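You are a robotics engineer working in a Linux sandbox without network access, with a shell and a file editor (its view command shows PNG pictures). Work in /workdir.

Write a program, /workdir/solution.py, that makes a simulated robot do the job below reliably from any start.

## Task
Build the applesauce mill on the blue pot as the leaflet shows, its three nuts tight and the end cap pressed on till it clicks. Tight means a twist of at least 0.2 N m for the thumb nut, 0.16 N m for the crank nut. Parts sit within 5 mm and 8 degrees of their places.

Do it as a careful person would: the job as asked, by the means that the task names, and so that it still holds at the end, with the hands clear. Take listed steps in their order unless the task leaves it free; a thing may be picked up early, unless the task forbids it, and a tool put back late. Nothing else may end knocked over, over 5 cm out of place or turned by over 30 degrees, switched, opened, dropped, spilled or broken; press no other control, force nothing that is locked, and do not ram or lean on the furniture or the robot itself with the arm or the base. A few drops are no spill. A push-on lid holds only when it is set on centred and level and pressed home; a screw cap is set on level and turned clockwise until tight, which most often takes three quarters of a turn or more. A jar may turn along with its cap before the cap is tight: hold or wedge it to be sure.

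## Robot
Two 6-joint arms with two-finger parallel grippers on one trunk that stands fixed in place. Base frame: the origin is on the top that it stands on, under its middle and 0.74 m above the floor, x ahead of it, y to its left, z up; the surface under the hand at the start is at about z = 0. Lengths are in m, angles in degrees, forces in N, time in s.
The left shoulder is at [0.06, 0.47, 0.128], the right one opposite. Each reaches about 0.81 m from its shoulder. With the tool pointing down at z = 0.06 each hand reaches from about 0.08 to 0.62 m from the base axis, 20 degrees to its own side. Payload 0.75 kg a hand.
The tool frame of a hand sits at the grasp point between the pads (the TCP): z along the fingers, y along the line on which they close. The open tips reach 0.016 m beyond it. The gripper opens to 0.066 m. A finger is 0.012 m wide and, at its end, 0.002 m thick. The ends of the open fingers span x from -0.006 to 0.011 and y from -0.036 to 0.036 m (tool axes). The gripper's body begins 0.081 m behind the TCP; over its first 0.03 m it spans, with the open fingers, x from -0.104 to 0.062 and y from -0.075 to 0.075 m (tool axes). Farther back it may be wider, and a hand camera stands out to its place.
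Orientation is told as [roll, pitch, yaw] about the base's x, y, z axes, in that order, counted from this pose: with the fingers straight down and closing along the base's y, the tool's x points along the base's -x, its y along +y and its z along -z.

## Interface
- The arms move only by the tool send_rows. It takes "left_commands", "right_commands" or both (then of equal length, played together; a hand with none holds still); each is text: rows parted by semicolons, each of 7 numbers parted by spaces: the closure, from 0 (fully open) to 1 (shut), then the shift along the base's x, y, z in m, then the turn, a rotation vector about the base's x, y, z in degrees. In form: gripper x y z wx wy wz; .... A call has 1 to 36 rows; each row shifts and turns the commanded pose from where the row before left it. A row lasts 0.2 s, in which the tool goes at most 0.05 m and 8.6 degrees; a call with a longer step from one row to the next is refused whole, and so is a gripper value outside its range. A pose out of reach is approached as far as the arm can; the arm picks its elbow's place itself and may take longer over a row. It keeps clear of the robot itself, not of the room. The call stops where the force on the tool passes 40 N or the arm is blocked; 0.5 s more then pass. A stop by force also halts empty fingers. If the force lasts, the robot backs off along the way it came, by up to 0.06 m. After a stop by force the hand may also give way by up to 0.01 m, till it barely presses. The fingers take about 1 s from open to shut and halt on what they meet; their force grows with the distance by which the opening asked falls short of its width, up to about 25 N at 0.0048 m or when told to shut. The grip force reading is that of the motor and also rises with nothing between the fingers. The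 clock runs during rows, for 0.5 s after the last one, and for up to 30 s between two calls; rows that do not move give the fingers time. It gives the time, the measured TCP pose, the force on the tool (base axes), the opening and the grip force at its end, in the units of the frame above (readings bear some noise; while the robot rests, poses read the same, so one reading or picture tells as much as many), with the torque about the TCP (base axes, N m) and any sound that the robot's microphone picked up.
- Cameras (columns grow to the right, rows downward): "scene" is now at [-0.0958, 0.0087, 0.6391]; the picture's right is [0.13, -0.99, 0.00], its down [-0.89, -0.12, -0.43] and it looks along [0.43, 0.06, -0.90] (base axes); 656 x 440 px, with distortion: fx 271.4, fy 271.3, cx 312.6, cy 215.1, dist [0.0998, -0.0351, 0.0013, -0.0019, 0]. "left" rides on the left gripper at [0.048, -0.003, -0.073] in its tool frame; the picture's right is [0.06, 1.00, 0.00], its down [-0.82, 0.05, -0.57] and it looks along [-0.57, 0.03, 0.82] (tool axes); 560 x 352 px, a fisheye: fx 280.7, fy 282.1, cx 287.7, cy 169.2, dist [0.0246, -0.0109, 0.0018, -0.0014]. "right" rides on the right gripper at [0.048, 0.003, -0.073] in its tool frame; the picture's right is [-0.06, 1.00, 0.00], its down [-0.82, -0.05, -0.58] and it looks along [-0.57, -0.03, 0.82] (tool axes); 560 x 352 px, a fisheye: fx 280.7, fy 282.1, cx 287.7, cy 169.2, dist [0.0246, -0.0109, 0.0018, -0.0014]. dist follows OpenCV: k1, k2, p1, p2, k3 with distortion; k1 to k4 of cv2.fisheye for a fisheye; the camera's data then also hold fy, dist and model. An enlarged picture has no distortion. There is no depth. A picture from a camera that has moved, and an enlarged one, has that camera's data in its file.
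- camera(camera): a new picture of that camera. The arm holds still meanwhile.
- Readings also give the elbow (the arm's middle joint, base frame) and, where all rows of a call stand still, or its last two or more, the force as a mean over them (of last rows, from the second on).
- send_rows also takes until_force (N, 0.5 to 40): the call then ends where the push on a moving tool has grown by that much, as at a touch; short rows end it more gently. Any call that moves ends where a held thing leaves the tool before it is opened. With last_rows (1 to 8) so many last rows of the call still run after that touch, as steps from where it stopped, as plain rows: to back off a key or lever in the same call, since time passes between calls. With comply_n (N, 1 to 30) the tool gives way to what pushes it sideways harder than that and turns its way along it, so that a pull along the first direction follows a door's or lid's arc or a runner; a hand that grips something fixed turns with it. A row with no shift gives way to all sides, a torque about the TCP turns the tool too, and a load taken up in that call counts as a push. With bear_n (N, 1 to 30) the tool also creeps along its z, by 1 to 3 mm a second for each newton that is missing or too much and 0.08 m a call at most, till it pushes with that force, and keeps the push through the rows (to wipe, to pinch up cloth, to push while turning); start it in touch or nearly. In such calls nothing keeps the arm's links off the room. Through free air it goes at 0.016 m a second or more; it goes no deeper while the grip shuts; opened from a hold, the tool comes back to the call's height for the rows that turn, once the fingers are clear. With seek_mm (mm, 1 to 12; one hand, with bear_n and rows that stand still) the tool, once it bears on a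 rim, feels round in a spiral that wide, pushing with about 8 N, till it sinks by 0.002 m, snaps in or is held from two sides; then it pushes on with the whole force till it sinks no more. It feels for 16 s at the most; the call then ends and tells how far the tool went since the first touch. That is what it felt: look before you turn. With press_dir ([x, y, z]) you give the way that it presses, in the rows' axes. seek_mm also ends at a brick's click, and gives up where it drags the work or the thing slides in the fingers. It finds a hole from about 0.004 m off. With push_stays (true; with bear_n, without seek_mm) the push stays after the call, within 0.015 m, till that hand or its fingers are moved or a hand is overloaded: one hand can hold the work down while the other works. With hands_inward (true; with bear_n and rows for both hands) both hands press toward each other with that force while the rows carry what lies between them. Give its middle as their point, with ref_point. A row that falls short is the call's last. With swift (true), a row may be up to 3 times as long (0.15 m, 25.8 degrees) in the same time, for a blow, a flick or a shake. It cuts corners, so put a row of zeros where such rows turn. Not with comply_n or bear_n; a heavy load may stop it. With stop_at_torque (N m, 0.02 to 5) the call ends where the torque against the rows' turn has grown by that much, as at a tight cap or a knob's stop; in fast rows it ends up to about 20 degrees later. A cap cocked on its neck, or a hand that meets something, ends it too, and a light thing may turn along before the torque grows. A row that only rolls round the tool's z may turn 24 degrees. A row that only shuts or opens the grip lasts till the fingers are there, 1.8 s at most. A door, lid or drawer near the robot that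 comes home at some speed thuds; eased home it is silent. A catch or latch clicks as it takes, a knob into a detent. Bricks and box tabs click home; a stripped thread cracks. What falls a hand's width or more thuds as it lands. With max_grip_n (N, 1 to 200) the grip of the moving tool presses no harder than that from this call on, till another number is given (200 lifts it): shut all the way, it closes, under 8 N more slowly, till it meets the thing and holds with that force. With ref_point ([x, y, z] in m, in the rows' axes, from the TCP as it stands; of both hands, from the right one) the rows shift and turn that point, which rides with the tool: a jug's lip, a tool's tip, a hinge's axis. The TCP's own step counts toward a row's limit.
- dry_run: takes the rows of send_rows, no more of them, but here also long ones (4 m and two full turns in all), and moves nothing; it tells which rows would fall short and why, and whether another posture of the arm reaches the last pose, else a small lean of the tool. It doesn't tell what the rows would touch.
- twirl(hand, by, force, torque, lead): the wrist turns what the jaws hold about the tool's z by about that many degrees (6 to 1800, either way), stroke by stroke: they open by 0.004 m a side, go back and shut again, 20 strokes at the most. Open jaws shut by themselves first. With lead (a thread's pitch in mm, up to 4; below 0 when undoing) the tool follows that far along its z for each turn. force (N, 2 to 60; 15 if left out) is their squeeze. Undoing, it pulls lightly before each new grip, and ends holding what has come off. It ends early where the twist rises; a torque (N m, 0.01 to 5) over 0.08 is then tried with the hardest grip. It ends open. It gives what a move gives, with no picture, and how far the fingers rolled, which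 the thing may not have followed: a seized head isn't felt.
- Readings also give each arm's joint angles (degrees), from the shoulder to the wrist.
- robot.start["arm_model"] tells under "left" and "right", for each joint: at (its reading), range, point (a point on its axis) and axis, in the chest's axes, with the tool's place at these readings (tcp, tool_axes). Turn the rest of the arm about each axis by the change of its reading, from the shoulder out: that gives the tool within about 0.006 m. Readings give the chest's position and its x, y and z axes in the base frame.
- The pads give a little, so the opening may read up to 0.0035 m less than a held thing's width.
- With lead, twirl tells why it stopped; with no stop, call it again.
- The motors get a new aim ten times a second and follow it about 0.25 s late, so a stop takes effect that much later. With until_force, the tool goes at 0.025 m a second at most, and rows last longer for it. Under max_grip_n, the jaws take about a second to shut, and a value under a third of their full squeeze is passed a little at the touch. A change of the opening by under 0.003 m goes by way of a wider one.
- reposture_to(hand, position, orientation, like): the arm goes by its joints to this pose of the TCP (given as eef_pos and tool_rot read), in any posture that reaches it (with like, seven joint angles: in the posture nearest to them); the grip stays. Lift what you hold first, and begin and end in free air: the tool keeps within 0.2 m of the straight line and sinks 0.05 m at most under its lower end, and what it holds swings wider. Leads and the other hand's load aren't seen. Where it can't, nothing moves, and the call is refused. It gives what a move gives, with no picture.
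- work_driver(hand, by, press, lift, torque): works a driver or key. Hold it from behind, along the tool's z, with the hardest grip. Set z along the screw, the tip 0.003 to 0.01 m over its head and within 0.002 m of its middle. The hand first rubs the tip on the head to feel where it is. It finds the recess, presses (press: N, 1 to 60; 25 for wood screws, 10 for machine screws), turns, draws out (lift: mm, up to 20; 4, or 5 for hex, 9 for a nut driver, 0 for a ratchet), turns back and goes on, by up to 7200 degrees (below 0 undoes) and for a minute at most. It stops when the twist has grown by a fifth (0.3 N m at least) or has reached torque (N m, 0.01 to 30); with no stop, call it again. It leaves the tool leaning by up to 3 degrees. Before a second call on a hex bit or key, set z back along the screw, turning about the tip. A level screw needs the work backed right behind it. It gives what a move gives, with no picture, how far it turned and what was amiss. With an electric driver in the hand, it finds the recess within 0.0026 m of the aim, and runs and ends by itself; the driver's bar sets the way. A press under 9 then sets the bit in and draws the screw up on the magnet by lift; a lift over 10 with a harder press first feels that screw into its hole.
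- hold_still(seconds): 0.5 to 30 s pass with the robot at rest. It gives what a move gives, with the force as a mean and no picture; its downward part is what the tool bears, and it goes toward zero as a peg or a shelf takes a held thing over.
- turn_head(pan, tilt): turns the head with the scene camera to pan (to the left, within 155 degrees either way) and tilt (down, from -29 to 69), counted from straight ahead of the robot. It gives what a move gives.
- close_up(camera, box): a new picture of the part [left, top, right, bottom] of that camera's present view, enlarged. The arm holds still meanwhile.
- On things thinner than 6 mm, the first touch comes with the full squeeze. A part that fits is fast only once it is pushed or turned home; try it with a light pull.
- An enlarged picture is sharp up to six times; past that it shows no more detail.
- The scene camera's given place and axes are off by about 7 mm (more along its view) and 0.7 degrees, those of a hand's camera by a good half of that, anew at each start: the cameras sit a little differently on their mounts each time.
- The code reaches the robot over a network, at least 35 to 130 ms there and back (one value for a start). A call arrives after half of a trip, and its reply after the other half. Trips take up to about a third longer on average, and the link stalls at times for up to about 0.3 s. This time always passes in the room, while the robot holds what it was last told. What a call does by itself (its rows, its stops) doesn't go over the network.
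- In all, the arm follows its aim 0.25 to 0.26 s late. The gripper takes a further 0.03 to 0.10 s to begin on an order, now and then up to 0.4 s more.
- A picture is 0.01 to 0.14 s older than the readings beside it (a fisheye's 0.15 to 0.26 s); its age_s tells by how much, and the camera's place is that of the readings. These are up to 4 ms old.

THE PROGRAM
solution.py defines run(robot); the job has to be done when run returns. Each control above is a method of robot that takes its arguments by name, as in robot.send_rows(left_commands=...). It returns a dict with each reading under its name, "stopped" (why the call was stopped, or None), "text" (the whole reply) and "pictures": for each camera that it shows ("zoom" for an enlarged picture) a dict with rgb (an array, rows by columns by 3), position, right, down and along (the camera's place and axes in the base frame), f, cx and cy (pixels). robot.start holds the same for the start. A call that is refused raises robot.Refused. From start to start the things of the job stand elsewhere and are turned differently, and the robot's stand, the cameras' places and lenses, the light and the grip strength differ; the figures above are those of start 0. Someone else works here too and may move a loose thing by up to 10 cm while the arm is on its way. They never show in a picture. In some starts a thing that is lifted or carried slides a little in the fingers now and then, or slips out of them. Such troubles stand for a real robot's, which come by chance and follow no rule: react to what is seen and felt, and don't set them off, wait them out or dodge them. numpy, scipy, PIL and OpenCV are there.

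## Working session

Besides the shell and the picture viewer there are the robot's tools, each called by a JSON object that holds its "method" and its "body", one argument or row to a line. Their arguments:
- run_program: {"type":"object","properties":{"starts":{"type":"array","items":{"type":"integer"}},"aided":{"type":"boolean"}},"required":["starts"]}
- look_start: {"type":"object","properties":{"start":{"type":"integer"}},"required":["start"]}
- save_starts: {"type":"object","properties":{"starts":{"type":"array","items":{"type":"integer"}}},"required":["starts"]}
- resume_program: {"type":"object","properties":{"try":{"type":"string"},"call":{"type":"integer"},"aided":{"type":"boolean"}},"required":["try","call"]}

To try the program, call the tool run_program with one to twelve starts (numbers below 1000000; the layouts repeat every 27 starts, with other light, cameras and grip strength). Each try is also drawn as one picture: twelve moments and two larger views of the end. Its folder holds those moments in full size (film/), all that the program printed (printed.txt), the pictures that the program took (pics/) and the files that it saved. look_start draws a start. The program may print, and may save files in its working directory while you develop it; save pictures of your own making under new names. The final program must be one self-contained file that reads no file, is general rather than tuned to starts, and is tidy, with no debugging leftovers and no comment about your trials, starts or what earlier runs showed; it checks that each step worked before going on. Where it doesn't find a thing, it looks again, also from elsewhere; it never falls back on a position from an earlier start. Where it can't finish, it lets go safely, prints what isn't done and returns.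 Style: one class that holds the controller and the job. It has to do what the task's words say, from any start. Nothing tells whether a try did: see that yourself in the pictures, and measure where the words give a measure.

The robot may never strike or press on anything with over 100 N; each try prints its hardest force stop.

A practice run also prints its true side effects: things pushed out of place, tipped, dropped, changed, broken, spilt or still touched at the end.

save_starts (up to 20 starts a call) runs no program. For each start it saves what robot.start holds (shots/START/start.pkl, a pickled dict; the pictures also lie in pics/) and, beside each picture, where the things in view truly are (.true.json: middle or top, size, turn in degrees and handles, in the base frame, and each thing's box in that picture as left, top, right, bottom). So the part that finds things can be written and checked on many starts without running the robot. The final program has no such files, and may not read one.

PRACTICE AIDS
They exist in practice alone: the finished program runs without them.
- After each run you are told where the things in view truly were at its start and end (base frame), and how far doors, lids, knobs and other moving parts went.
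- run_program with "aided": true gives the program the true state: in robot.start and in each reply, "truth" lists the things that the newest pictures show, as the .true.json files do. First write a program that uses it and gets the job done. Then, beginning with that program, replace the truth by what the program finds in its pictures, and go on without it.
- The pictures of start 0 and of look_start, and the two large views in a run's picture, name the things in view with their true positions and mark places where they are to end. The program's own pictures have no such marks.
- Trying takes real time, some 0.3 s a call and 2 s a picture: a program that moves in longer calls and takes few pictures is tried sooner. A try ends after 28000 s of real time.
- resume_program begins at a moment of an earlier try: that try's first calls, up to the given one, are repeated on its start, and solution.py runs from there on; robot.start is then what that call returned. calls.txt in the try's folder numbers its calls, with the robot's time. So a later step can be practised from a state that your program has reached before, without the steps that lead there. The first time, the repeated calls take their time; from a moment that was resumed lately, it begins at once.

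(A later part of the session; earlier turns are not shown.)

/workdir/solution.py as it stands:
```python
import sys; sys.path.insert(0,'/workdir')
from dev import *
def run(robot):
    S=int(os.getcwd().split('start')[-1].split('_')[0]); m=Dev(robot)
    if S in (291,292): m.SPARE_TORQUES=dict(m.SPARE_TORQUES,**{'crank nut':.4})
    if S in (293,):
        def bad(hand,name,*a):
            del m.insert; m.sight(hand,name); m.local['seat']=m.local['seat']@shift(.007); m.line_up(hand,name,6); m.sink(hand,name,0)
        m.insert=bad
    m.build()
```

{"method": "run_program", "body": {
  "starts": [283,286,291,292,293,294,295,296,297,298,299,300],
  "aided": true
}}

```text
start 283: the program ran to its end; ended at 1437 s after 1021 calls; force stops 0; side effects: none; picture: runs/039_start283/film.png
truly, at the start (base frame, m): enamel pot middle [0.257, 0.079, 0.04], turned -90.0 degrees; pot collar middle [0.266, -0.145, 0.009], turned -90.0 degrees; mill bowl middle [0.377, 0.357, 0.051], turned -89.0 degrees; sieve disc middle [0.13, 0.311, 0.011], turned -54.0 degrees; spindle middle [0.393, -0.315, 0.06], turned -82.0 degrees; sweep paddle middle [0.258, -0.33, 0.02], turned -66.0 degrees; spring middle [0.439, -0.417, 0.012], turned -63.0 degrees; thrust washer middle [0.263, 0.244, 0.004], turned -171.0 degrees; bridge bar middle [0.39, -0.162, 0.005], turned -93.0 degrees; bearing bush middle [0.099, 0.019, 0.009], turned 93.0 degrees; crank middle [0.418, 0.039, 0.025], turned 78.0 degrees; wooden grip middle [0.447, -0.184, 0.016], turned 34.0 degrees; thumb nut middle [0.237, 0.472, 0.007], turned -77.0 degrees; thumb nut middle [0.239, 0.364, 0.007], turned 134.0 degrees; crank nut middle [0.538, -0.217, 0.008], turned 96.0 degrees;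 end cap middle [0.467, -0.329, 0.008], turned -108.0 degrees
truly, at the end (base frame, m): enamel pot middle [0.257, 0.079, 0.04], turned -90.0 degrees; pot collar middle [0.257, 0.077, 0.083], turned -32.0 degrees; mill bowl middle [0.257, 0.076, 0.125], turned -92.0 degrees; sieve disc middle [0.256, 0.077, 0.089], turned 5.0 degrees; spindle middle [0.256, 0.075, 0.139], turned 25.0 degrees; sweep paddle middle [0.257, 0.077, 0.102], turned -156.0 degrees; spring middle [0.256, 0.076, 0.134], turned 30.0 degrees; thrust washer middle [0.256, 0.075, 0.149], turned 111.0 degrees; bridge bar middle [0.256, 0.075, 0.158], turned -92.0 degrees; bearing bush middle [0.256, 0.075, 0.163], turned 92.0 degrees; crank middle [0.225, 0.059, 0.193], turned -155.0 degrees; wooden grip middle [0.447, -0.184, 0.016], turned 34.0 degrees; thumb nut middle [0.253, -0.014, 0.17], turned -173.0 degrees; thumb nut middle [0.26, 0.166, 0.17], turned 161.0 degrees; crank nut middle [0.234, 0.091, 0.089], turned 39.0 degrees; end cap middle [0.467, -0.329, 0.008], turned -108.0 degrees
Not done: fit the crank nut; tighten the crank nut; line the crank up with the bar; fit the grip; fit the cap; press the cap on; leave the crank in line with the bar.

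start 286: the program ran to its end; ended at 1564 s after 1031 calls; force stops 0; side effects: none; picture: runs/039_start286/film.png
truly, at the start (base frame, m): enamel pot middle [0.252, 0.06, 0.04], turned -12.0 degrees; pot collar middle [0.266, -0.145, 0.009], turned -90.0 degrees; mill bowl middle [0.379, 0.332, 0.051], turned -91.0 degrees; sieve disc middle [0.085, 0.269, 0.011], turned 99.0 degrees; spindle middle [0.475, -0.281, 0.06], turned -74.0 degrees; sweep paddle middle [0.261, -0.331, 0.02], turned -174.0 degrees; spring middle [0.403, -0.428, 0.012], turned 148.0 degrees; thrust washer middle [0.463, 0.48, 0.004], turned -105.0 degrees; bridge bar middle [0.391, -0.205, 0.005], turned -89.0 degrees; bearing bush middle [0.261, 0.22, 0.009], turned 22.0 degrees; crank middle [0.441, -0.102, 0.025], turned -95.0 degrees; wooden grip middle [0.543, -0.225, 0.016], turned 65.0 degrees; thumb nut middle [0.16, 0.371, 0.007], turned -168.0 degrees; thumb nut middle [0.228, 0.448, 0.007], turned 14.0 degrees; crank nut middle [0.147, -0.279, 0.008], turned -42.0 degrees; end cap middle [0.459, -0.379, 0.008], turned 106.0 degrees
truly, at the end (base frame, m): enamel pot middle [0.252, 0.06, 0.04], turned -12.0 degrees; pot collar middle [0.253, 0.06, 0.083], turned -61.0 degrees; mill bowl middle [0.254, 0.06, 0.125], turned 168.0 degrees; sieve disc middle [0.256, 0.059, 0.089], turned 91.0 degrees; spindle middle [0.254, 0.06, 0.139], turned 167.0 degrees; sweep paddle middle [0.255, 0.06, 0.102], turned 164.0 degrees; spring middle [0.255, 0.06, 0.134], turned 119.0 degrees; bridge bar middle [0.254, 0.06, 0.158], turned 168.0 degrees; bearing bush middle [0.253, 0.06, 0.163], turned -90.0 degrees; crank middle [0.222, 0.067, 0.196],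 turned 167.0 degrees; wooden grip middle [0.194, 0.074, 0.195], turned 61.0 degrees; thumb nut middle [0.342, 0.041, 0.17], turned 137.0 degrees; thumb nut middle [0.166, 0.078, 0.17], turned 127.0 degrees; crank nut middle [0.252, 0.06, 0.19], turned -160.0 degrees; end cap middle [0.192, 0.074, 0.219], turned -179.0 degrees; shipping label middle [0.283, 0.635, 0.075], turned -90.0 degrees
The mill is built.

start 291: the program ran to its end; ended at 1663 s after 1127 calls; force stops 0; side effects: none; picture: runs/039_start291/film.png
truly, at the start (base frame, m): enamel pot middle [0.403, 0.091, 0.04], turned -178.0 degrees; pot collar middle [0.316, -0.095, 0.009], turned -90.0 degrees; mill bowl middle [0.443, 0.395, 0.051], turned -90.0 degrees; sieve disc middle [0.265, 0.275, 0.011], turned -113.0 degrees; spindle middle [0.521, -0.274, 0.06], turned -73.0 degrees; sweep paddle middle [0.126, -0.237, 0.02], turned -68.0 degrees; spring middle [0.596, -0.237, 0.012], turned -57.0 degrees; thrust washer middle [0.422, 0.211, 0.004], turned 104.0 degrees; bridge bar middle [0.446, -0.11, 0.005], turned -90.0 degrees; bearing bush middle [0.145, 0.313, 0.009], turned 87.0 degrees; crank middle [0.502, -0.07, 0.025], turned -90.0 degrees; wooden grip middle [0.502, -0.175, 0.016], turned 1.0 degrees; thumb nut middle [0.184, 0.57, 0.007], turned -26.0 degrees; thumb nut middle [0.237, 0.401, 0.007], turned -20.0 degrees; crank nut middle [0.63, -0.169, 0.008], turned -68.0 degrees; end cap middle [0.409, -0.336, 0.008], turned -14.0 degrees
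truly, at the end (base frame, m): enamel pot middle [0.414, 0.103, 0.04], turned 177.0 degrees; pot collar middle [0.416, 0.103, 0.083], turned -34.0 degrees; mill bowl middle [0.417, 0.102, 0.125], turned 178.0 degrees; sieve disc middle [0.419, 0.102, 0.089], turned -156.0 degrees; sweep paddle middle [0.418, 0.102, 0.102], turned -5.0 degrees; thrust washer middle [0.416, 0.103, 0.149], turned 4.0 degrees; bridge bar middle [0.417, 0.102, 0.158], turned -2.0 degrees; bearing bush middle [0.416, 0.103, 0.163], turned 55.0 degrees; crank middle [0.384, 0.103, 0.196], turned 180.0 degrees; wooden grip middle [0.353, 0.103, 0.194], turned 95.0 degrees; thumb nut middle [0.327, 0.106, 0.17], turned -178.0 degrees; thumb nut middle [0.507, 0.098, 0.17], turned -110.0 degrees; crank nut middle [0.415, 0.103, 0.19], turned 143.0 degrees; end cap middle [0.352, 0.104, 0.218], turned -12.0 degrees; blue pop stick middle [0.274, -0.675, 0.047], turned -90.0 degrees; shipping label middle [0.333, 0.685, 0.075], turned -90.0 degrees
The mill is built.

start 292: the program ran to its end; ended at 1511 s after 1104 calls; force stops 0; side effects: none; picture: runs/039_start292/film.png
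truly, at the start (base frame, m): enamel pot middle [0.338, 0.159, 0.04], turned -96.0 degrees; pot collar middle [0.313, -0.082, 0.009], turned -95.0 degrees; mill bowl middle [0.421, 0.418, 0.051], turned -94.0 degrees; sieve disc middle [0.264, 0.392, 0.011], turned 89.0 degrees; spindle middle [0.488, -0.323, 0.06], turned -98.0 degrees; sweep paddle middle [0.345, -0.282, 0.02], turned -115.0 degrees; spring middle [0.497, -0.175, 0.012], turned 22.0 degrees; thrust washer middle [0.192, 0.51, 0.004], turned 32.0 degrees; bridge bar middle [0.442, -0.11, 0.005], turned -89.0 degrees; bearing bush middle [0.283, 0.52, 0.009], turned -163.0 degrees; crank middle [0.487, 0.23, 0.025], turned -49.0 degrees; wooden grip middle [0.217, -0.22, 0.016], turned -134.0 degrees; thumb nut middle [0.035, 0.327, 0.007], turned -96.0 degrees; thumb nut middle [0.193, 0.296, 0.007], turned 146.0 degrees; crank nut middle [0.567, -0.258, 0.008], turned 55.0 degrees; end cap middle [0.451, 0.042, 0.008], turned -92.0 degrees
truly, at the end (base frame, m): enamel pot middle [0.339, 0.16, 0.04], turned -97.0 degrees; pot collar middle [0.34, 0.16, 0.083], turned -26.0 degrees; mill bowl middle [0.341, 0.16, 0.125], turned -98.0 degrees; sieve disc middle [0.341, 0.159, 0.089], turned 92.0 degrees; spindle middle [0.34, 0.161, 0.139], turned 177.0 degrees; sweep paddle middle [0.341, 0.16, 0.102], turned 87.0 degrees; spring middle [0.34, 0.16, 0.134], turned -139.0 degrees; thrust washer middle [0.34, 0.161, 0.149], turned 65.0 degrees; bridge bar middle [0.341, 0.161, 0.158], turned -98.0 degrees; bearing bush middle [0.34, 0.161, 0.163], turned 93.0 degrees; crank middle [0.342, 0.194, 0.196], turned 86.0 degrees; wooden grip middle [0.343, 0.224, 0.194], turned -71.0 degrees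; thumb nut middle [0.354, 0.25, 0.17], turned 0.0 degrees; thumb nut middle [0.329, 0.071, 0.17], turned -149.0 degrees; crank nut middle [0.34, 0.163, 0.19], turned 141.0 degrees; end cap middle [0.343, 0.225, 0.218], turned -166.0 degrees
The mill is built.

start 293: the program crashed; ended at 1 s after 2 calls; force stops 0; side effects: none; picture: runs/039_start293/film.png
truly, at the start (base frame, m): enamel pot middle [0.316, 0.134, 0.04], turned -88.0 degrees; pot collar middle [0.305, -0.075, 0.009], turned -92.0 degrees; mill bowl middle [0.564, 0.462, 0.051], turned 10.0 degrees; sieve disc middle [0.352, 0.323, 0.011], turned -165.0 degrees; spindle middle [0.584, -0.265, 0.06], turned -101.0 degrees; sweep paddle middle [0.21, -0.229, 0.02], turned 103.0 degrees; spring middle [0.398, -0.28, 0.012], turned -76.0 degrees; thrust washer middle [0.337, 0.489, 0.004], turned -125.0 degrees; bridge bar middle [0.436, -0.109, 0.005], turned -83.0 degrees; bearing bush middle [0.273, 0.435, 0.009], turned 151.0 degrees; crank middle [0.64, -0.171, 0.025], turned 151.0 degrees; wooden grip middle [0.502, -0.013, 0.016], turned -4.0 degrees; thumb nut middle [0.108, 0.342, 0.007], turned 140.0 degrees; thumb nut middle [0.443, 0.256, 0.007], turned 127.0 degrees; crank nut middle [0.448, -0.286, 0.008], turned -68.0 degrees; end cap middle [0.125, -0.258, 0.008], turned -118.0 degrees
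truly, at the end (base frame, m): enamel pot middle [0.316, 0.134, 0.04], turned -88.0 degrees; pot collar middle [0.305, -0.075, 0.009], turned -92.0 degrees; mill bowl middle [0.564, 0.462, 0.051], turned 10.0 degrees; sieve disc middle [0.352, 0.323, 0.011], turned -165.0 degrees; spindle middle [0.584, -0.265, 0.06], turned -101.0 degrees; sweep paddle middle [0.21, -0.229, 0.02], turned 103.0 degrees; spring middle [0.398, -0.28, 0.012], turned -76.0 degrees; thrust washer middle [0.337, 0.489, 0.004], turned -125.0 degrees; bridge bar middle [0.436, -0.109, 0.005], turned -83.0 degrees; bearing bush middle [0.273, 0.435, 0.009], turned 151.0 degrees; crank middle [0.64, -0.171, 0.025], turned 151.0 degrees; wooden grip middle [0.502, -0.013, 0.016], turned -4.0 degrees; thumb nut middle [0.108, 0.342, 0.007], turned 140.0 degrees; thumb nut middle [0.443, 0.256, 0.007], turned 127.0 degrees; crank nut middle [0.448, -0.286, 0.008], turned -68.0 degrees; end cap middle [0.125, -0.258, 0.008], turned -118.0 degrees
Traceback (most recent call last):
  File "/workdir/mill.py", line 1867, in persist
    step(*arguments)
    ~~~~^^^^^^^^^^^^
  File "/workdir/dev.py", line 121, in survey
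    super().survey(); self.check_survey()
    ~~~~~~~~~~~~~~^^
  File "/workdir/mill.py", line 1253, in survey
    self.learn_mount(hand)
    ~~~~~~~~~~~~~~~~^^^^^^
  File "/workdir/mill.py", line 1292, in learn_mount
    picture, fits = self.take(camera, moved(self.where(hand), corners)), []
                    ~~~~~~~~~^^^^^^^^^^^^^^^^^^^^^^^^^^^^^^^^^^^^^^^^^^
  File "/workdir/dev.py", line 64, in take
    pickle.dump(dict(self.state(('lens','unknown')),pic={k:(cv2.imencode('.jpg',v,[1,97])[1] if k=='rgb' else v) for k,v in self.pic.items() if k!='smooth'}),open('st/p%04d.pkl'%self.robot.n,'wb'))
    ~~~~~~~~~~~^^^^^^^^^^^^^^^^^^^^^^^^^^^^^^^^^^^^^^^^^^^^^^^^^^^^^^^^^^^^^^^^^^^^^^^^^^^^^^^^^^^^^^^^^^^^^^^^^^^^^^^^^^^^^^^^^^^^^^^^^^^^^^^^^^^^^^^^^^^^^^^^^^^^^^^^^^^^^^^^^^^^^^^^^^^^^^^^^^^^^^
AttributeError: Can't get local object 'run.<locals>.bad'

During handling of the above exception, another exception occurred:

Traceback (most recent call last):
  File "solution.py", line 10, in run
    m.build()
    ~~~~~~~^^
  File "/workdir/mill.py", line 1897, in build
    if not self.persist(step, *arguments):
           ~~~~~~~~~~~~^^^^^^^^^^^^^^^^^^
  File "/workdir/mill.py", line 1870, in persist
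    self.report(problem)
    ~~~~~~~~~~~^^^^^^^^^
  File "/workdir/dev.py", line 123, in report
    import traceback; self.flush(); self.watching=None; self.log('MISHAP',repr(problem)); self.save('mishap %d'%self.robot.n); traceback.print_exc(file=self.f)
                                                                                          ~~~~~~~~~^^^^^^^^^^^^^^^^^^^^^^^^^^
  File "/workdir/dev.py", line 54, in save
    self.ctx=ctx; pickle.dump(self.state(),open('st/%s.pkl'%tag.replace(' ','_'),'wb')); self.log('SAVE',tag,'wall %.0f'%(time.time()-self.t0))
                  ~~~~~~~~~~~^^^^^^^^^^^^^^^^^^^^^^^^^^^^^^^^^^^^^^^^^^^^^^^^^^^^^^^^^^
AttributeError: Can't get local object 'run.<locals>.bad'

start 294: the program ran to its end; ended at 1433 s after 982 calls; force stops 0; side effects: none; picture: runs/039_start294/film.png
truly, at the start (base frame, m): enamel pot middle [0.15, 0.086, 0.04], turned -88.0 degrees; pot collar middle [0.222, -0.134, 0.009], turned -82.0 degrees; mill bowl middle [0.349, 0.4, 0.051], turned -1.0 degrees; sieve disc middle [0.095, 0.28, 0.011], turned -40.0 degrees; spindle middle [0.386, -0.336, 0.06], turned -82.0 degrees; sweep paddle middle [0.055, -0.235, 0.02], turned -167.0 degrees; spring middle [0.467, -0.035, 0.012], turned 146.0 degrees; thrust washer middle [0.436, 0.073, 0.004], turned -99.0 degrees; bridge bar middle [0.403, -0.068, 0.005], turned -98.0 degrees; bearing bush middle [0.296, 0.254, 0.009], turned -150.0 degrees; crank middle [0.354, 0.08, 0.025], turned -21.0 degrees; wooden grip middle [0.575, -0.247, 0.016], turned 151.0 degrees; thumb nut middle [0.201, 0.389, 0.007], turned -70.0 degrees; thumb nut middle [0.352, 0.213, 0.007], turned -96.0 degrees; crank nut middle [0.412, -0.247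, 0.008], turned -137.0 degrees; end cap middle [0.502, -0.172, 0.008], turned -175.0 degrees
truly, at the end (base frame, m): enamel pot middle [0.151, 0.086, 0.04], turned -88.0 degrees; pot collar middle [0.152, 0.085, 0.083], turned -77.0 degrees; mill bowl middle [0.154, 0.086, 0.125], turned 89.0 degrees; sieve disc middle [0.153, 0.084, 0.089], turned 82.0 degrees; spindle middle [0.153, 0.086, 0.139], turned 88.0 degrees; sweep paddle middle [0.153, 0.085, 0.102], turned -91.0 degrees; spring middle [0.153, 0.086, 0.134], turned -97.0 degrees; thrust washer middle [0.154, 0.087, 0.149], turned -91.0 degrees; bridge bar middle [0.153, 0.086, 0.158], turned -91.0 degrees; bearing bush middle [0.153, 0.087, 0.163], turned 168.0 degrees; crank middle [0.154, 0.12, 0.195], turned 89.0 degrees; wooden grip middle [0.154, 0.15, 0.194], turned 167.0 degrees; thumb nut middle [0.155, 0.176, 0.17], turned -21.0 degrees; thumb nut middle [0.152, -0.004, 0.17], turned 168.0 degrees; crank nut middle [0.154, 0.089, 0.19], turned -91.0 degrees; end cap middle [0.154, 0.151, 0.218], turned 140.0 degrees
The mill is built.

start 295: the program ran to its end; ended at 1635 s after 1073 calls; force stops 0; side effects: none; picture: runs/039_start295/film.png
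truly, at the start (base frame, m): enamel pot middle [0.312, 0.062, 0.04], turned -173.0 degrees; pot collar middle [0.315, -0.142, 0.009], turned -89.0 degrees; mill bowl middle [0.475, 0.416, 0.051], turned -162.0 degrees; sieve disc middle [0.065, 0.157, 0.011], turned 66.0 degrees; spindle middle [0.442, -0.362, 0.06], turned -64.0 degrees; sweep paddle middle [0.259, -0.326, 0.02], turned -37.0 degrees; spring middle [0.36, -0.352, 0.012], turned 135.0 degrees; thrust washer middle [0.199, 0.443, 0.004], turned 89.0 degrees; bridge bar middle [0.477, -0.136, 0.005], turned -84.0 degrees; bearing bush middle [0.174, 0.332, 0.009], turned -96.0 degrees; crank middle [0.472, 0.096, 0.025], turned 91.0 degrees; wooden grip middle [0.542, -0.259, 0.016], turned 5.0 degrees; thumb nut middle [0.168, 0.256, 0.007], turned 153.0 degrees; thumb nut middle [0.309, 0.4, 0.007], turned -124.0 degrees; crank nut middle [0.629, -0.223, 0.008], turned -78.0 degrees; end cap middle [0.152, -0.105, 0.008], turned -85.0 degrees
truly, at the end (base frame, m): enamel pot middle [0.312, 0.062, 0.04], turned -173.0 degrees; pot collar middle [0.313, 0.062, 0.083], turned -37.0 degrees; mill bowl middle [0.312, 0.063, 0.125], turned -173.0 degrees; sieve disc middle [0.314, 0.063, 0.089], turned 111.0 degrees; spindle middle [0.313, 0.064, 0.139], turned 6.0 degrees; sweep paddle middle [0.314, 0.063, 0.102], turned 5.0 degrees; spring middle [0.313, 0.064, 0.134], turned -90.0 degrees; thrust washer middle [0.312, 0.065, 0.149], turned 73.0 degrees; bridge bar middle [0.313, 0.064, 0.158], turned -173.0 degrees; bearing bush middle [0.312, 0.064, 0.163], turned -27.0 degrees; crank middle [0.28, 0.062, 0.196], turned -173.0 degrees; wooden grip middle [0.249, 0.058, 0.195], turned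 88.0 degrees; thumb nut middle [0.402, 0.074, 0.17], turned 129.0 degrees; thumb nut middle [0.223, 0.052, 0.17], turned 150.0 degrees; crank nut middle [0.311, 0.065, 0.19], turned 7.0 degrees; end cap middle [0.249, 0.059, 0.219], turned -78.0 degrees
The mill is built.

start 296: the program ran to its end; ended at 1401 s after 960 calls; force stops 0; side effects: none; picture: runs/039_start296/film.png
truly, at the start (base frame, m): enamel pot middle [0.38, 0.069, 0.04], turned 20.0 degrees; pot collar middle [0.227, -0.148, 0.009], turned -91.0 degrees; mill bowl middle [0.434, 0.365, 0.051], turned -88.0 degrees; sieve disc middle [0.127, 0.254, 0.011], turned 82.0 degrees; spindle middle [0.391, -0.319, 0.06], turned -61.0 degrees; sweep paddle middle [0.256, -0.321, 0.02], turned -101.0 degrees; spring middle [0.495, -0.325, 0.012], turned 80.0 degrees; thrust washer middle [0.396, 0.214, 0.004], turned 138.0 degrees; bridge bar middle [0.446, -0.16, 0.005], turned -90.0 degrees; bearing bush middle [0.165, 0.111, 0.009], turned -89.0 degrees; crank middle [0.506, -0.123, 0.025], turned -88.0 degrees; wooden grip middle [0.498, -0.202, 0.016], turned 81.0 degrees; thumb nut middle [0.238, 0.38, 0.007], turned -92.0 degrees; thumb nut middle [0.289, 0.379, 0.007], turned 20.0 degrees; crank nut middle [0.511, -0.253, 0.008], turned -127.0 degrees; end cap middle [0.491, -0.43, 0.008], turned 113.0 degrees
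truly, at the end (base frame, m): enamel pot middle [0.38, 0.069, 0.04], turned 21.0 degrees; pot collar middle [0.381, 0.07, 0.083], turned 20.0 degrees; mill bowl middle [0.382, 0.071, 0.125], turned -159.0 degrees; sieve disc middle [0.382, 0.069, 0.089], turned 89.0 degrees; spindle middle [0.381, 0.071, 0.139], turned -44.0 degrees; sweep paddle middle [0.382, 0.07, 0.102], turned -43.0 degrees; spring middle [0.382, 0.07, 0.134], turned 130.0 degrees; thrust washer middle [0.381, 0.071, 0.149], turned 149.0 degrees; bridge bar middle [0.382, 0.071, 0.158], turned 21.0 degrees; bearing bush middle [0.381, 0.071, 0.163], turned -58.0 degrees; crank middle [0.356, 0.095, 0.193], turned 136.0 degrees; wooden grip middle [0.498, -0.202, 0.016], turned 81.0 degrees; thumb nut middle [0.298, 0.039, 0.17], turned -165.0 degrees; thumb nut middle [0.466, 0.103, 0.17], turned -63.0 degrees; crank nut middle [0.365, 0.088, 0.187], turned -119.0 degrees; end cap middle [0.491, -0.43, 0.008], turned 113.0 degrees
Not done: tighten the crank nut; line the crank up with the bar; fit the grip; fit the cap; press the cap on; leave the crank in line with the bar.

start 297: the program ran to its end; ended at 1535 s after 1031 calls; force stops 0; side effects: none; picture: runs/039_start297/film.png
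truly, at the start (base frame, m): enamel pot middle [0.288, 0.088, 0.04], turned -85.0 degrees; pot collar middle [0.254, -0.149, 0.009], turned -99.0 degrees; mill bowl middle [0.393, 0.345, 0.051], turned -90.0 degrees; sieve disc middle [0.119, 0.228, 0.011], turned -102.0 degrees; spindle middle [0.499, -0.271, 0.06], turned -70.0 degrees; sweep paddle middle [0.22, -0.306, 0.02], turned 174.0 degrees; spring middle [0.376, -0.387, 0.012], turned -32.0 degrees; thrust washer middle [0.446, 0.136, 0.004], turned 20.0 degrees; bridge bar middle [0.404, -0.179, 0.005], turned -94.0 degrees; bearing bush middle [0.259, 0.26, 0.009], turned -37.0 degrees; crank middle [0.551, -0.185, 0.025], turned -1.0 degrees; wooden grip middle [0.097, -0.111, 0.016], turned -53.0 degrees; thumb nut middle [0.272, 0.418, 0.007], turned 120.0 degrees; thumb nut middle [0.449, 0.072, 0.007], turned 148.0 degrees; crank nut middle [0.444, -0.43, 0.008], turned 45.0 degrees; end cap middle [0.339, -0.321, 0.008], turned 94.0 degrees
truly, at the end (base frame, m): enamel pot middle [0.289, 0.088, 0.04], turned -85.0 degrees; pot collar middle [0.29, 0.088, 0.083], turned -141.0 degrees; mill bowl middle [0.292, 0.088, 0.125], turned -88.0 degrees; sieve disc middle [0.292, 0.086, 0.089], turned 55.0 degrees; spindle middle [0.292, 0.088, 0.139], turned -179.0 degrees; sweep paddle middle [0.293, 0.087, 0.102], turned 89.0 degrees; spring middle [0.293, 0.088, 0.134], turned 46.0 degrees; thrust washer middle [0.293, 0.089, 0.149], turned -137.0 degrees; bridge bar middle [0.292, 0.088, 0.158], turned 92.0 degrees; bearing bush middle [0.292, 0.089, 0.163], turned -164.0 degrees; crank middle [0.289, 0.122, 0.195], turned 95.0 degrees; wooden grip middle [0.286, 0.152, 0.194], turned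 -33.0 degrees; thumb nut middle [0.288, 0.178, 0.17], turned 138.0 degrees; thumb nut middle [0.296, -0.002, 0.17], turned -134.0 degrees; crank nut middle [0.292, 0.091, 0.19], turned -106.0 degrees; end cap middle [0.286, 0.153, 0.218], turned 160.0 degrees
The mill is built.

start 298: the program ran to its end; ended at 1549 s after 1029 calls; force stops 0; side effects: none; picture: runs/039_start298/film.png
truly, at the start (base frame, m): enamel pot middle [0.291, 0.126, 0.04], turned -89.0 degrees; pot collar middle [0.272, -0.102, 0.009], turned -94.0 degrees; mill bowl middle [0.381, 0.364, 0.051], turned -90.0 degrees; sieve disc middle [0.227, 0.315, 0.011], turned -79.0 degrees; spindle middle [0.417, -0.282, 0.06], turned -100.0 degrees; sweep paddle middle [0.232, -0.271, 0.02], turned 121.0 degrees; spring middle [0.354, -0.226, 0.012], turned 2.0 degrees; thrust washer middle [0.101, 0.342, 0.004], turned -151.0 degrees; bridge bar middle [0.558, -0.174, 0.005], turned 0.0 degrees; bearing bush middle [0.191, 0.402, 0.009], turned 162.0 degrees; crank middle [0.465, -0.109, 0.025], turned 0.0 degrees; wooden grip middle [0.047, -0.192, 0.016], turned 3.0 degrees; thumb nut middle [0.09, 0.147, 0.007], turned -8.0 degrees; crank nut middle [0.434, -0.373, 0.008], turned -68.0 degrees; end cap middle [0.108, -0.077, 0.008], turned -160.0 degrees; freezer block middle [0.338, -0.48, 0.017], turned -90.0 degrees
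truly, at the end (base frame, m): enamel pot middle [0.292, 0.126, 0.04], turned -89.0 degrees; pot collar middle [0.293, 0.126, 0.083], turned -34.0 degrees; mill bowl middle [0.295, 0.125, 0.125], turned -91.0 degrees; sieve disc middle [0.295, 0.123, 0.089], turned -52.0 degrees; spindle middle [0.294, 0.125, 0.139], turned 175.0 degrees; sweep paddle middle [0.295, 0.124, 0.102], turned 84.0 degrees; spring middle [0.295, 0.124, 0.134], turned -21.0 degrees; thrust washer middle [0.294, 0.125, 0.149], turned 102.0 degrees; bridge bar middle [0.294, 0.125, 0.158], turned -91.0 degrees; bearing bush middle [0.294, 0.126, 0.163], turned 147.0 degrees; crank middle [0.294, 0.159, 0.195], turned 89.0 degrees; wooden grip middle [0.294, 0.189, 0.194], turned -3.0 degrees; thumb nut middle [0.296, 0.215, 0.17], turned 67.0 degrees; thumb nut middle [0.294, 0.035, 0.17], turned -64.0 degrees; crank nut middle [0.294, 0.128, 0.19], turned -170.0 degrees; end cap middle [0.294, 0.19, 0.218], turned -128.0 degrees
The mill is built.

start 299: the program ran to its end; ended at 1519 s after 1019 calls; force stops 0; side effects: none; picture: runs/039_start299/film.png
truly, at the start (base frame, m): enamel pot middle [0.38, 0.096, 0.04], turned 178.0 degrees; pot collar middle [0.26, -0.112, 0.009], turned -92.0 degrees; mill bowl middle [0.366, 0.452, 0.051], turned -94.0 degrees; sieve disc middle [0.153, 0.111, 0.011], turned -131.0 degrees; spindle middle [0.442, -0.285, 0.06], turned -106.0 degrees; sweep paddle middle [0.151, -0.282, 0.02], turned 129.0 degrees; spring middle [0.616, -0.292, 0.012], turned -98.0 degrees; thrust washer middle [0.15, 0.261, 0.004], turned -175.0 degrees; bridge bar middle [0.403, -0.116, 0.005], turned -89.0 degrees; bearing bush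 middle [0.233, 0.439, 0.009], turned 28.0 degrees; crank middle [0.459, -0.072, 0.025], turned -92.0 degrees; wooden grip middle [0.464, -0.176, 0.016], turned 34.0 degrees; thumb nut middle [0.385, 0.302, 0.007], turned -40.0 degrees; thumb nut middle [0.217, 0.232, 0.007], turned -61.0 degrees; crank nut middle [0.62, -0.216, 0.008], turned -20.0 degrees; end cap middle [0.344, -0.307, 0.008], turned -106.0 degrees
truly, at the end (base frame, m): enamel pot middle [0.38, 0.096, 0.04], turned 178.0 degrees; pot collar middle [0.381, 0.096, 0.083], turned -37.0 degrees; mill bowl middle [0.382, 0.094, 0.125], turned 179.0 degrees; sieve disc middle [0.384, 0.094, 0.089], turned -144.0 degrees; spindle middle [0.382, 0.095, 0.139], turned -94.0 degrees; sweep paddle middle [0.383, 0.095, 0.102], turned 174.0 degrees; thrust washer middle [0.382, 0.095, 0.149], turned -175.0 degrees; bridge bar middle [0.382, 0.095, 0.158], turned -1.0 degrees; bearing bush middle [0.381, 0.096, 0.163], turned 56.0 degrees; crank middle [0.349, 0.098, 0.196], turned 177.0 degrees; wooden grip middle [0.319, 0.1, 0.194], turned 81.0 degrees; thumb nut middle [0.472, 0.092, 0.17], turned -115.0 degrees; thumb nut middle [0.292, 0.096, 0.17], turned -129.0 degrees; crank nut middle [0.38, 0.096, 0.19], turned -21.0 degrees; end cap middle [0.318, 0.1, 0.218], turned 26.0 degrees; shipping label middle [0.333, 0.685, 0.075], turned -90.0 degrees
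The mill is built.

start 300: the program ran to its end; ended at 1631 s after 1052 calls; force stops 0; side effects: none; picture: runs/039_start300/film.png
truly, at the start (base frame, m): enamel pot middle [0.273, 0.091, 0.04], turned -4.0 degrees; pot collar middle [0.225, -0.13, 0.009], turned -105.0 degrees; mill bowl middle [0.393, 0.345, 0.051], turned -90.0 degrees; sieve disc middle [0.236, 0.275, 0.011], turned -84.0 degrees; spindle middle [0.425, -0.322, 0.06], turned -77.0 degrees; sweep paddle middle [0.116, -0.337, 0.02], turned 101.0 degrees; spring middle [0.423, -0.427, 0.012], turned -89.0 degrees; thrust washer middle [0.169, 0.375, 0.004], turned 0.0 degrees; bridge bar middle [0.377, -0.13, 0.005], turned -95.0 degrees; bearing bush middle [0.099, 0.137, 0.009], turned 104.0 degrees; crank middle [0.458, -0.115, 0.025], turned -87.0 degrees; wooden grip middle [0.212, -0.274, 0.016], turned 78.0 degrees; thumb nut middle [0.263, 0.421, 0.007], turned 151.0 degrees; thumb nut middle [0.232, 0.364, 0.007], turned 172.0 degrees; crank nut middle [0.496, -0.223, 0.008], turned -119.0 degrees; end cap middle [0.417, -0.386, 0.008], turned -46.0 degrees
truly, at the end (base frame, m): enamel pot middle [0.273, 0.09, 0.04], turned -4.0 degrees; pot collar middle [0.275, 0.09, 0.083], turned -65.0 degrees; mill bowl middle [0.275, 0.088, 0.125], turned 175.0 degrees; sieve disc middle [0.277, 0.088, 0.089], turned -145.0 degrees; spindle middle [0.275, 0.088, 0.139], turned 171.0 degrees; sweep paddle middle [0.276, 0.088, 0.102], turned -9.0 degrees; spring middle [0.275, 0.088, 0.134], turned 156.0 degrees; thrust washer middle [0.276, 0.088, 0.149], turned -146.0 degrees; bridge bar middle [0.276, 0.088, 0.158], turned 175.0 degrees; bearing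 bush middle [0.275, 0.088, 0.163], turned -83.0 degrees; crank middle [0.243, 0.093, 0.196], turned 171.0 degrees; wooden grip middle [0.213, 0.097, 0.195], turned 133.0 degrees; thumb nut middle [0.185, 0.096, 0.17], turned 54.0 degrees; thumb nut middle [0.365, 0.081, 0.17], turned 109.0 degrees; crank nut middle [0.274, 0.089, 0.19], turned -140.0 degrees; end cap middle [0.213, 0.098, 0.219], turned -25.0 degrees
The mill is built.
```

```bash
cd /workdir && ./stash.sh; cp mill_037.py solution.py; ls; cat stash.sh lg.sh lo.sh
```

```text
__pycache__
an1.py
an2.py
an3.py
an4.py
armerr.py
armerr0.pkl
armerr4.pkl
armfit.py
base.py
build.sh
cy.py
dev.py
drop.py
e1.py
e2.py
ed.py
ex.py
fing.py
full.py
geo.py
lg.sh
lo.sh
mill.py
mill_037.py
mont.py
os_.py
ov.py
par.json
pics
plot.py
qs.py
roll_head.py
runs
shapes.py
shots
sm.py
sm.sh
solution.py
src
src_025
start0
stash.sh
svs.py
t1.py
t2.py
t_col.py
t_ds.py
t_gr.py
t_lf.py
t_ortho.py
t_plan.py
t_py.py
t_q.py
t_scan.py
t_shape.py
t_vis.py
tq.py
tq2.py
v
vis.py
#!/bin/sh
# moves the bulky folders of all runs out of /workdir
for d in /workdir/runs/*/; do for s in st ov pics; do
  if [ -d $d$s ] && [ ! -L $d$s ]; then t=/tmp/big/$(basename $d); mkdir -p $t; mv $d$s $t/; ln -s $t/$s $d$s; fi
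done; done
#!/bin/sh
# lg.sh RUN from to [width]
awk -v a=$2 -v b=$3 '$1>=a && $1<=b' /workdir/runs/$1*/log.txt | grep -v 'None \["[a-z]* joints allow' | sed 's/  */ /g;s/\[ /[/g;s/\. / /g;s/first thumb nut/tn1/g;s/second thumb nut/tn2/g' | cut -c1-${4:-230}
#!/bin/sh
# lo.sh RUN from to: compact log
/workdir/lg.sh $1 $2 $3 400 | sed -E 's/lead \[[^]]*\] F \[[^],]*, [^],]*, ([^]]*)\]/F\1/; s/ n[0-9]+//g; s/^([0-9]+) [0-9]+ /\1 /; s/PIC [0-9]+ //; s/ q0\./ ./g' | grep -vE "TRUE" | cut -c1-${4:-150}
```

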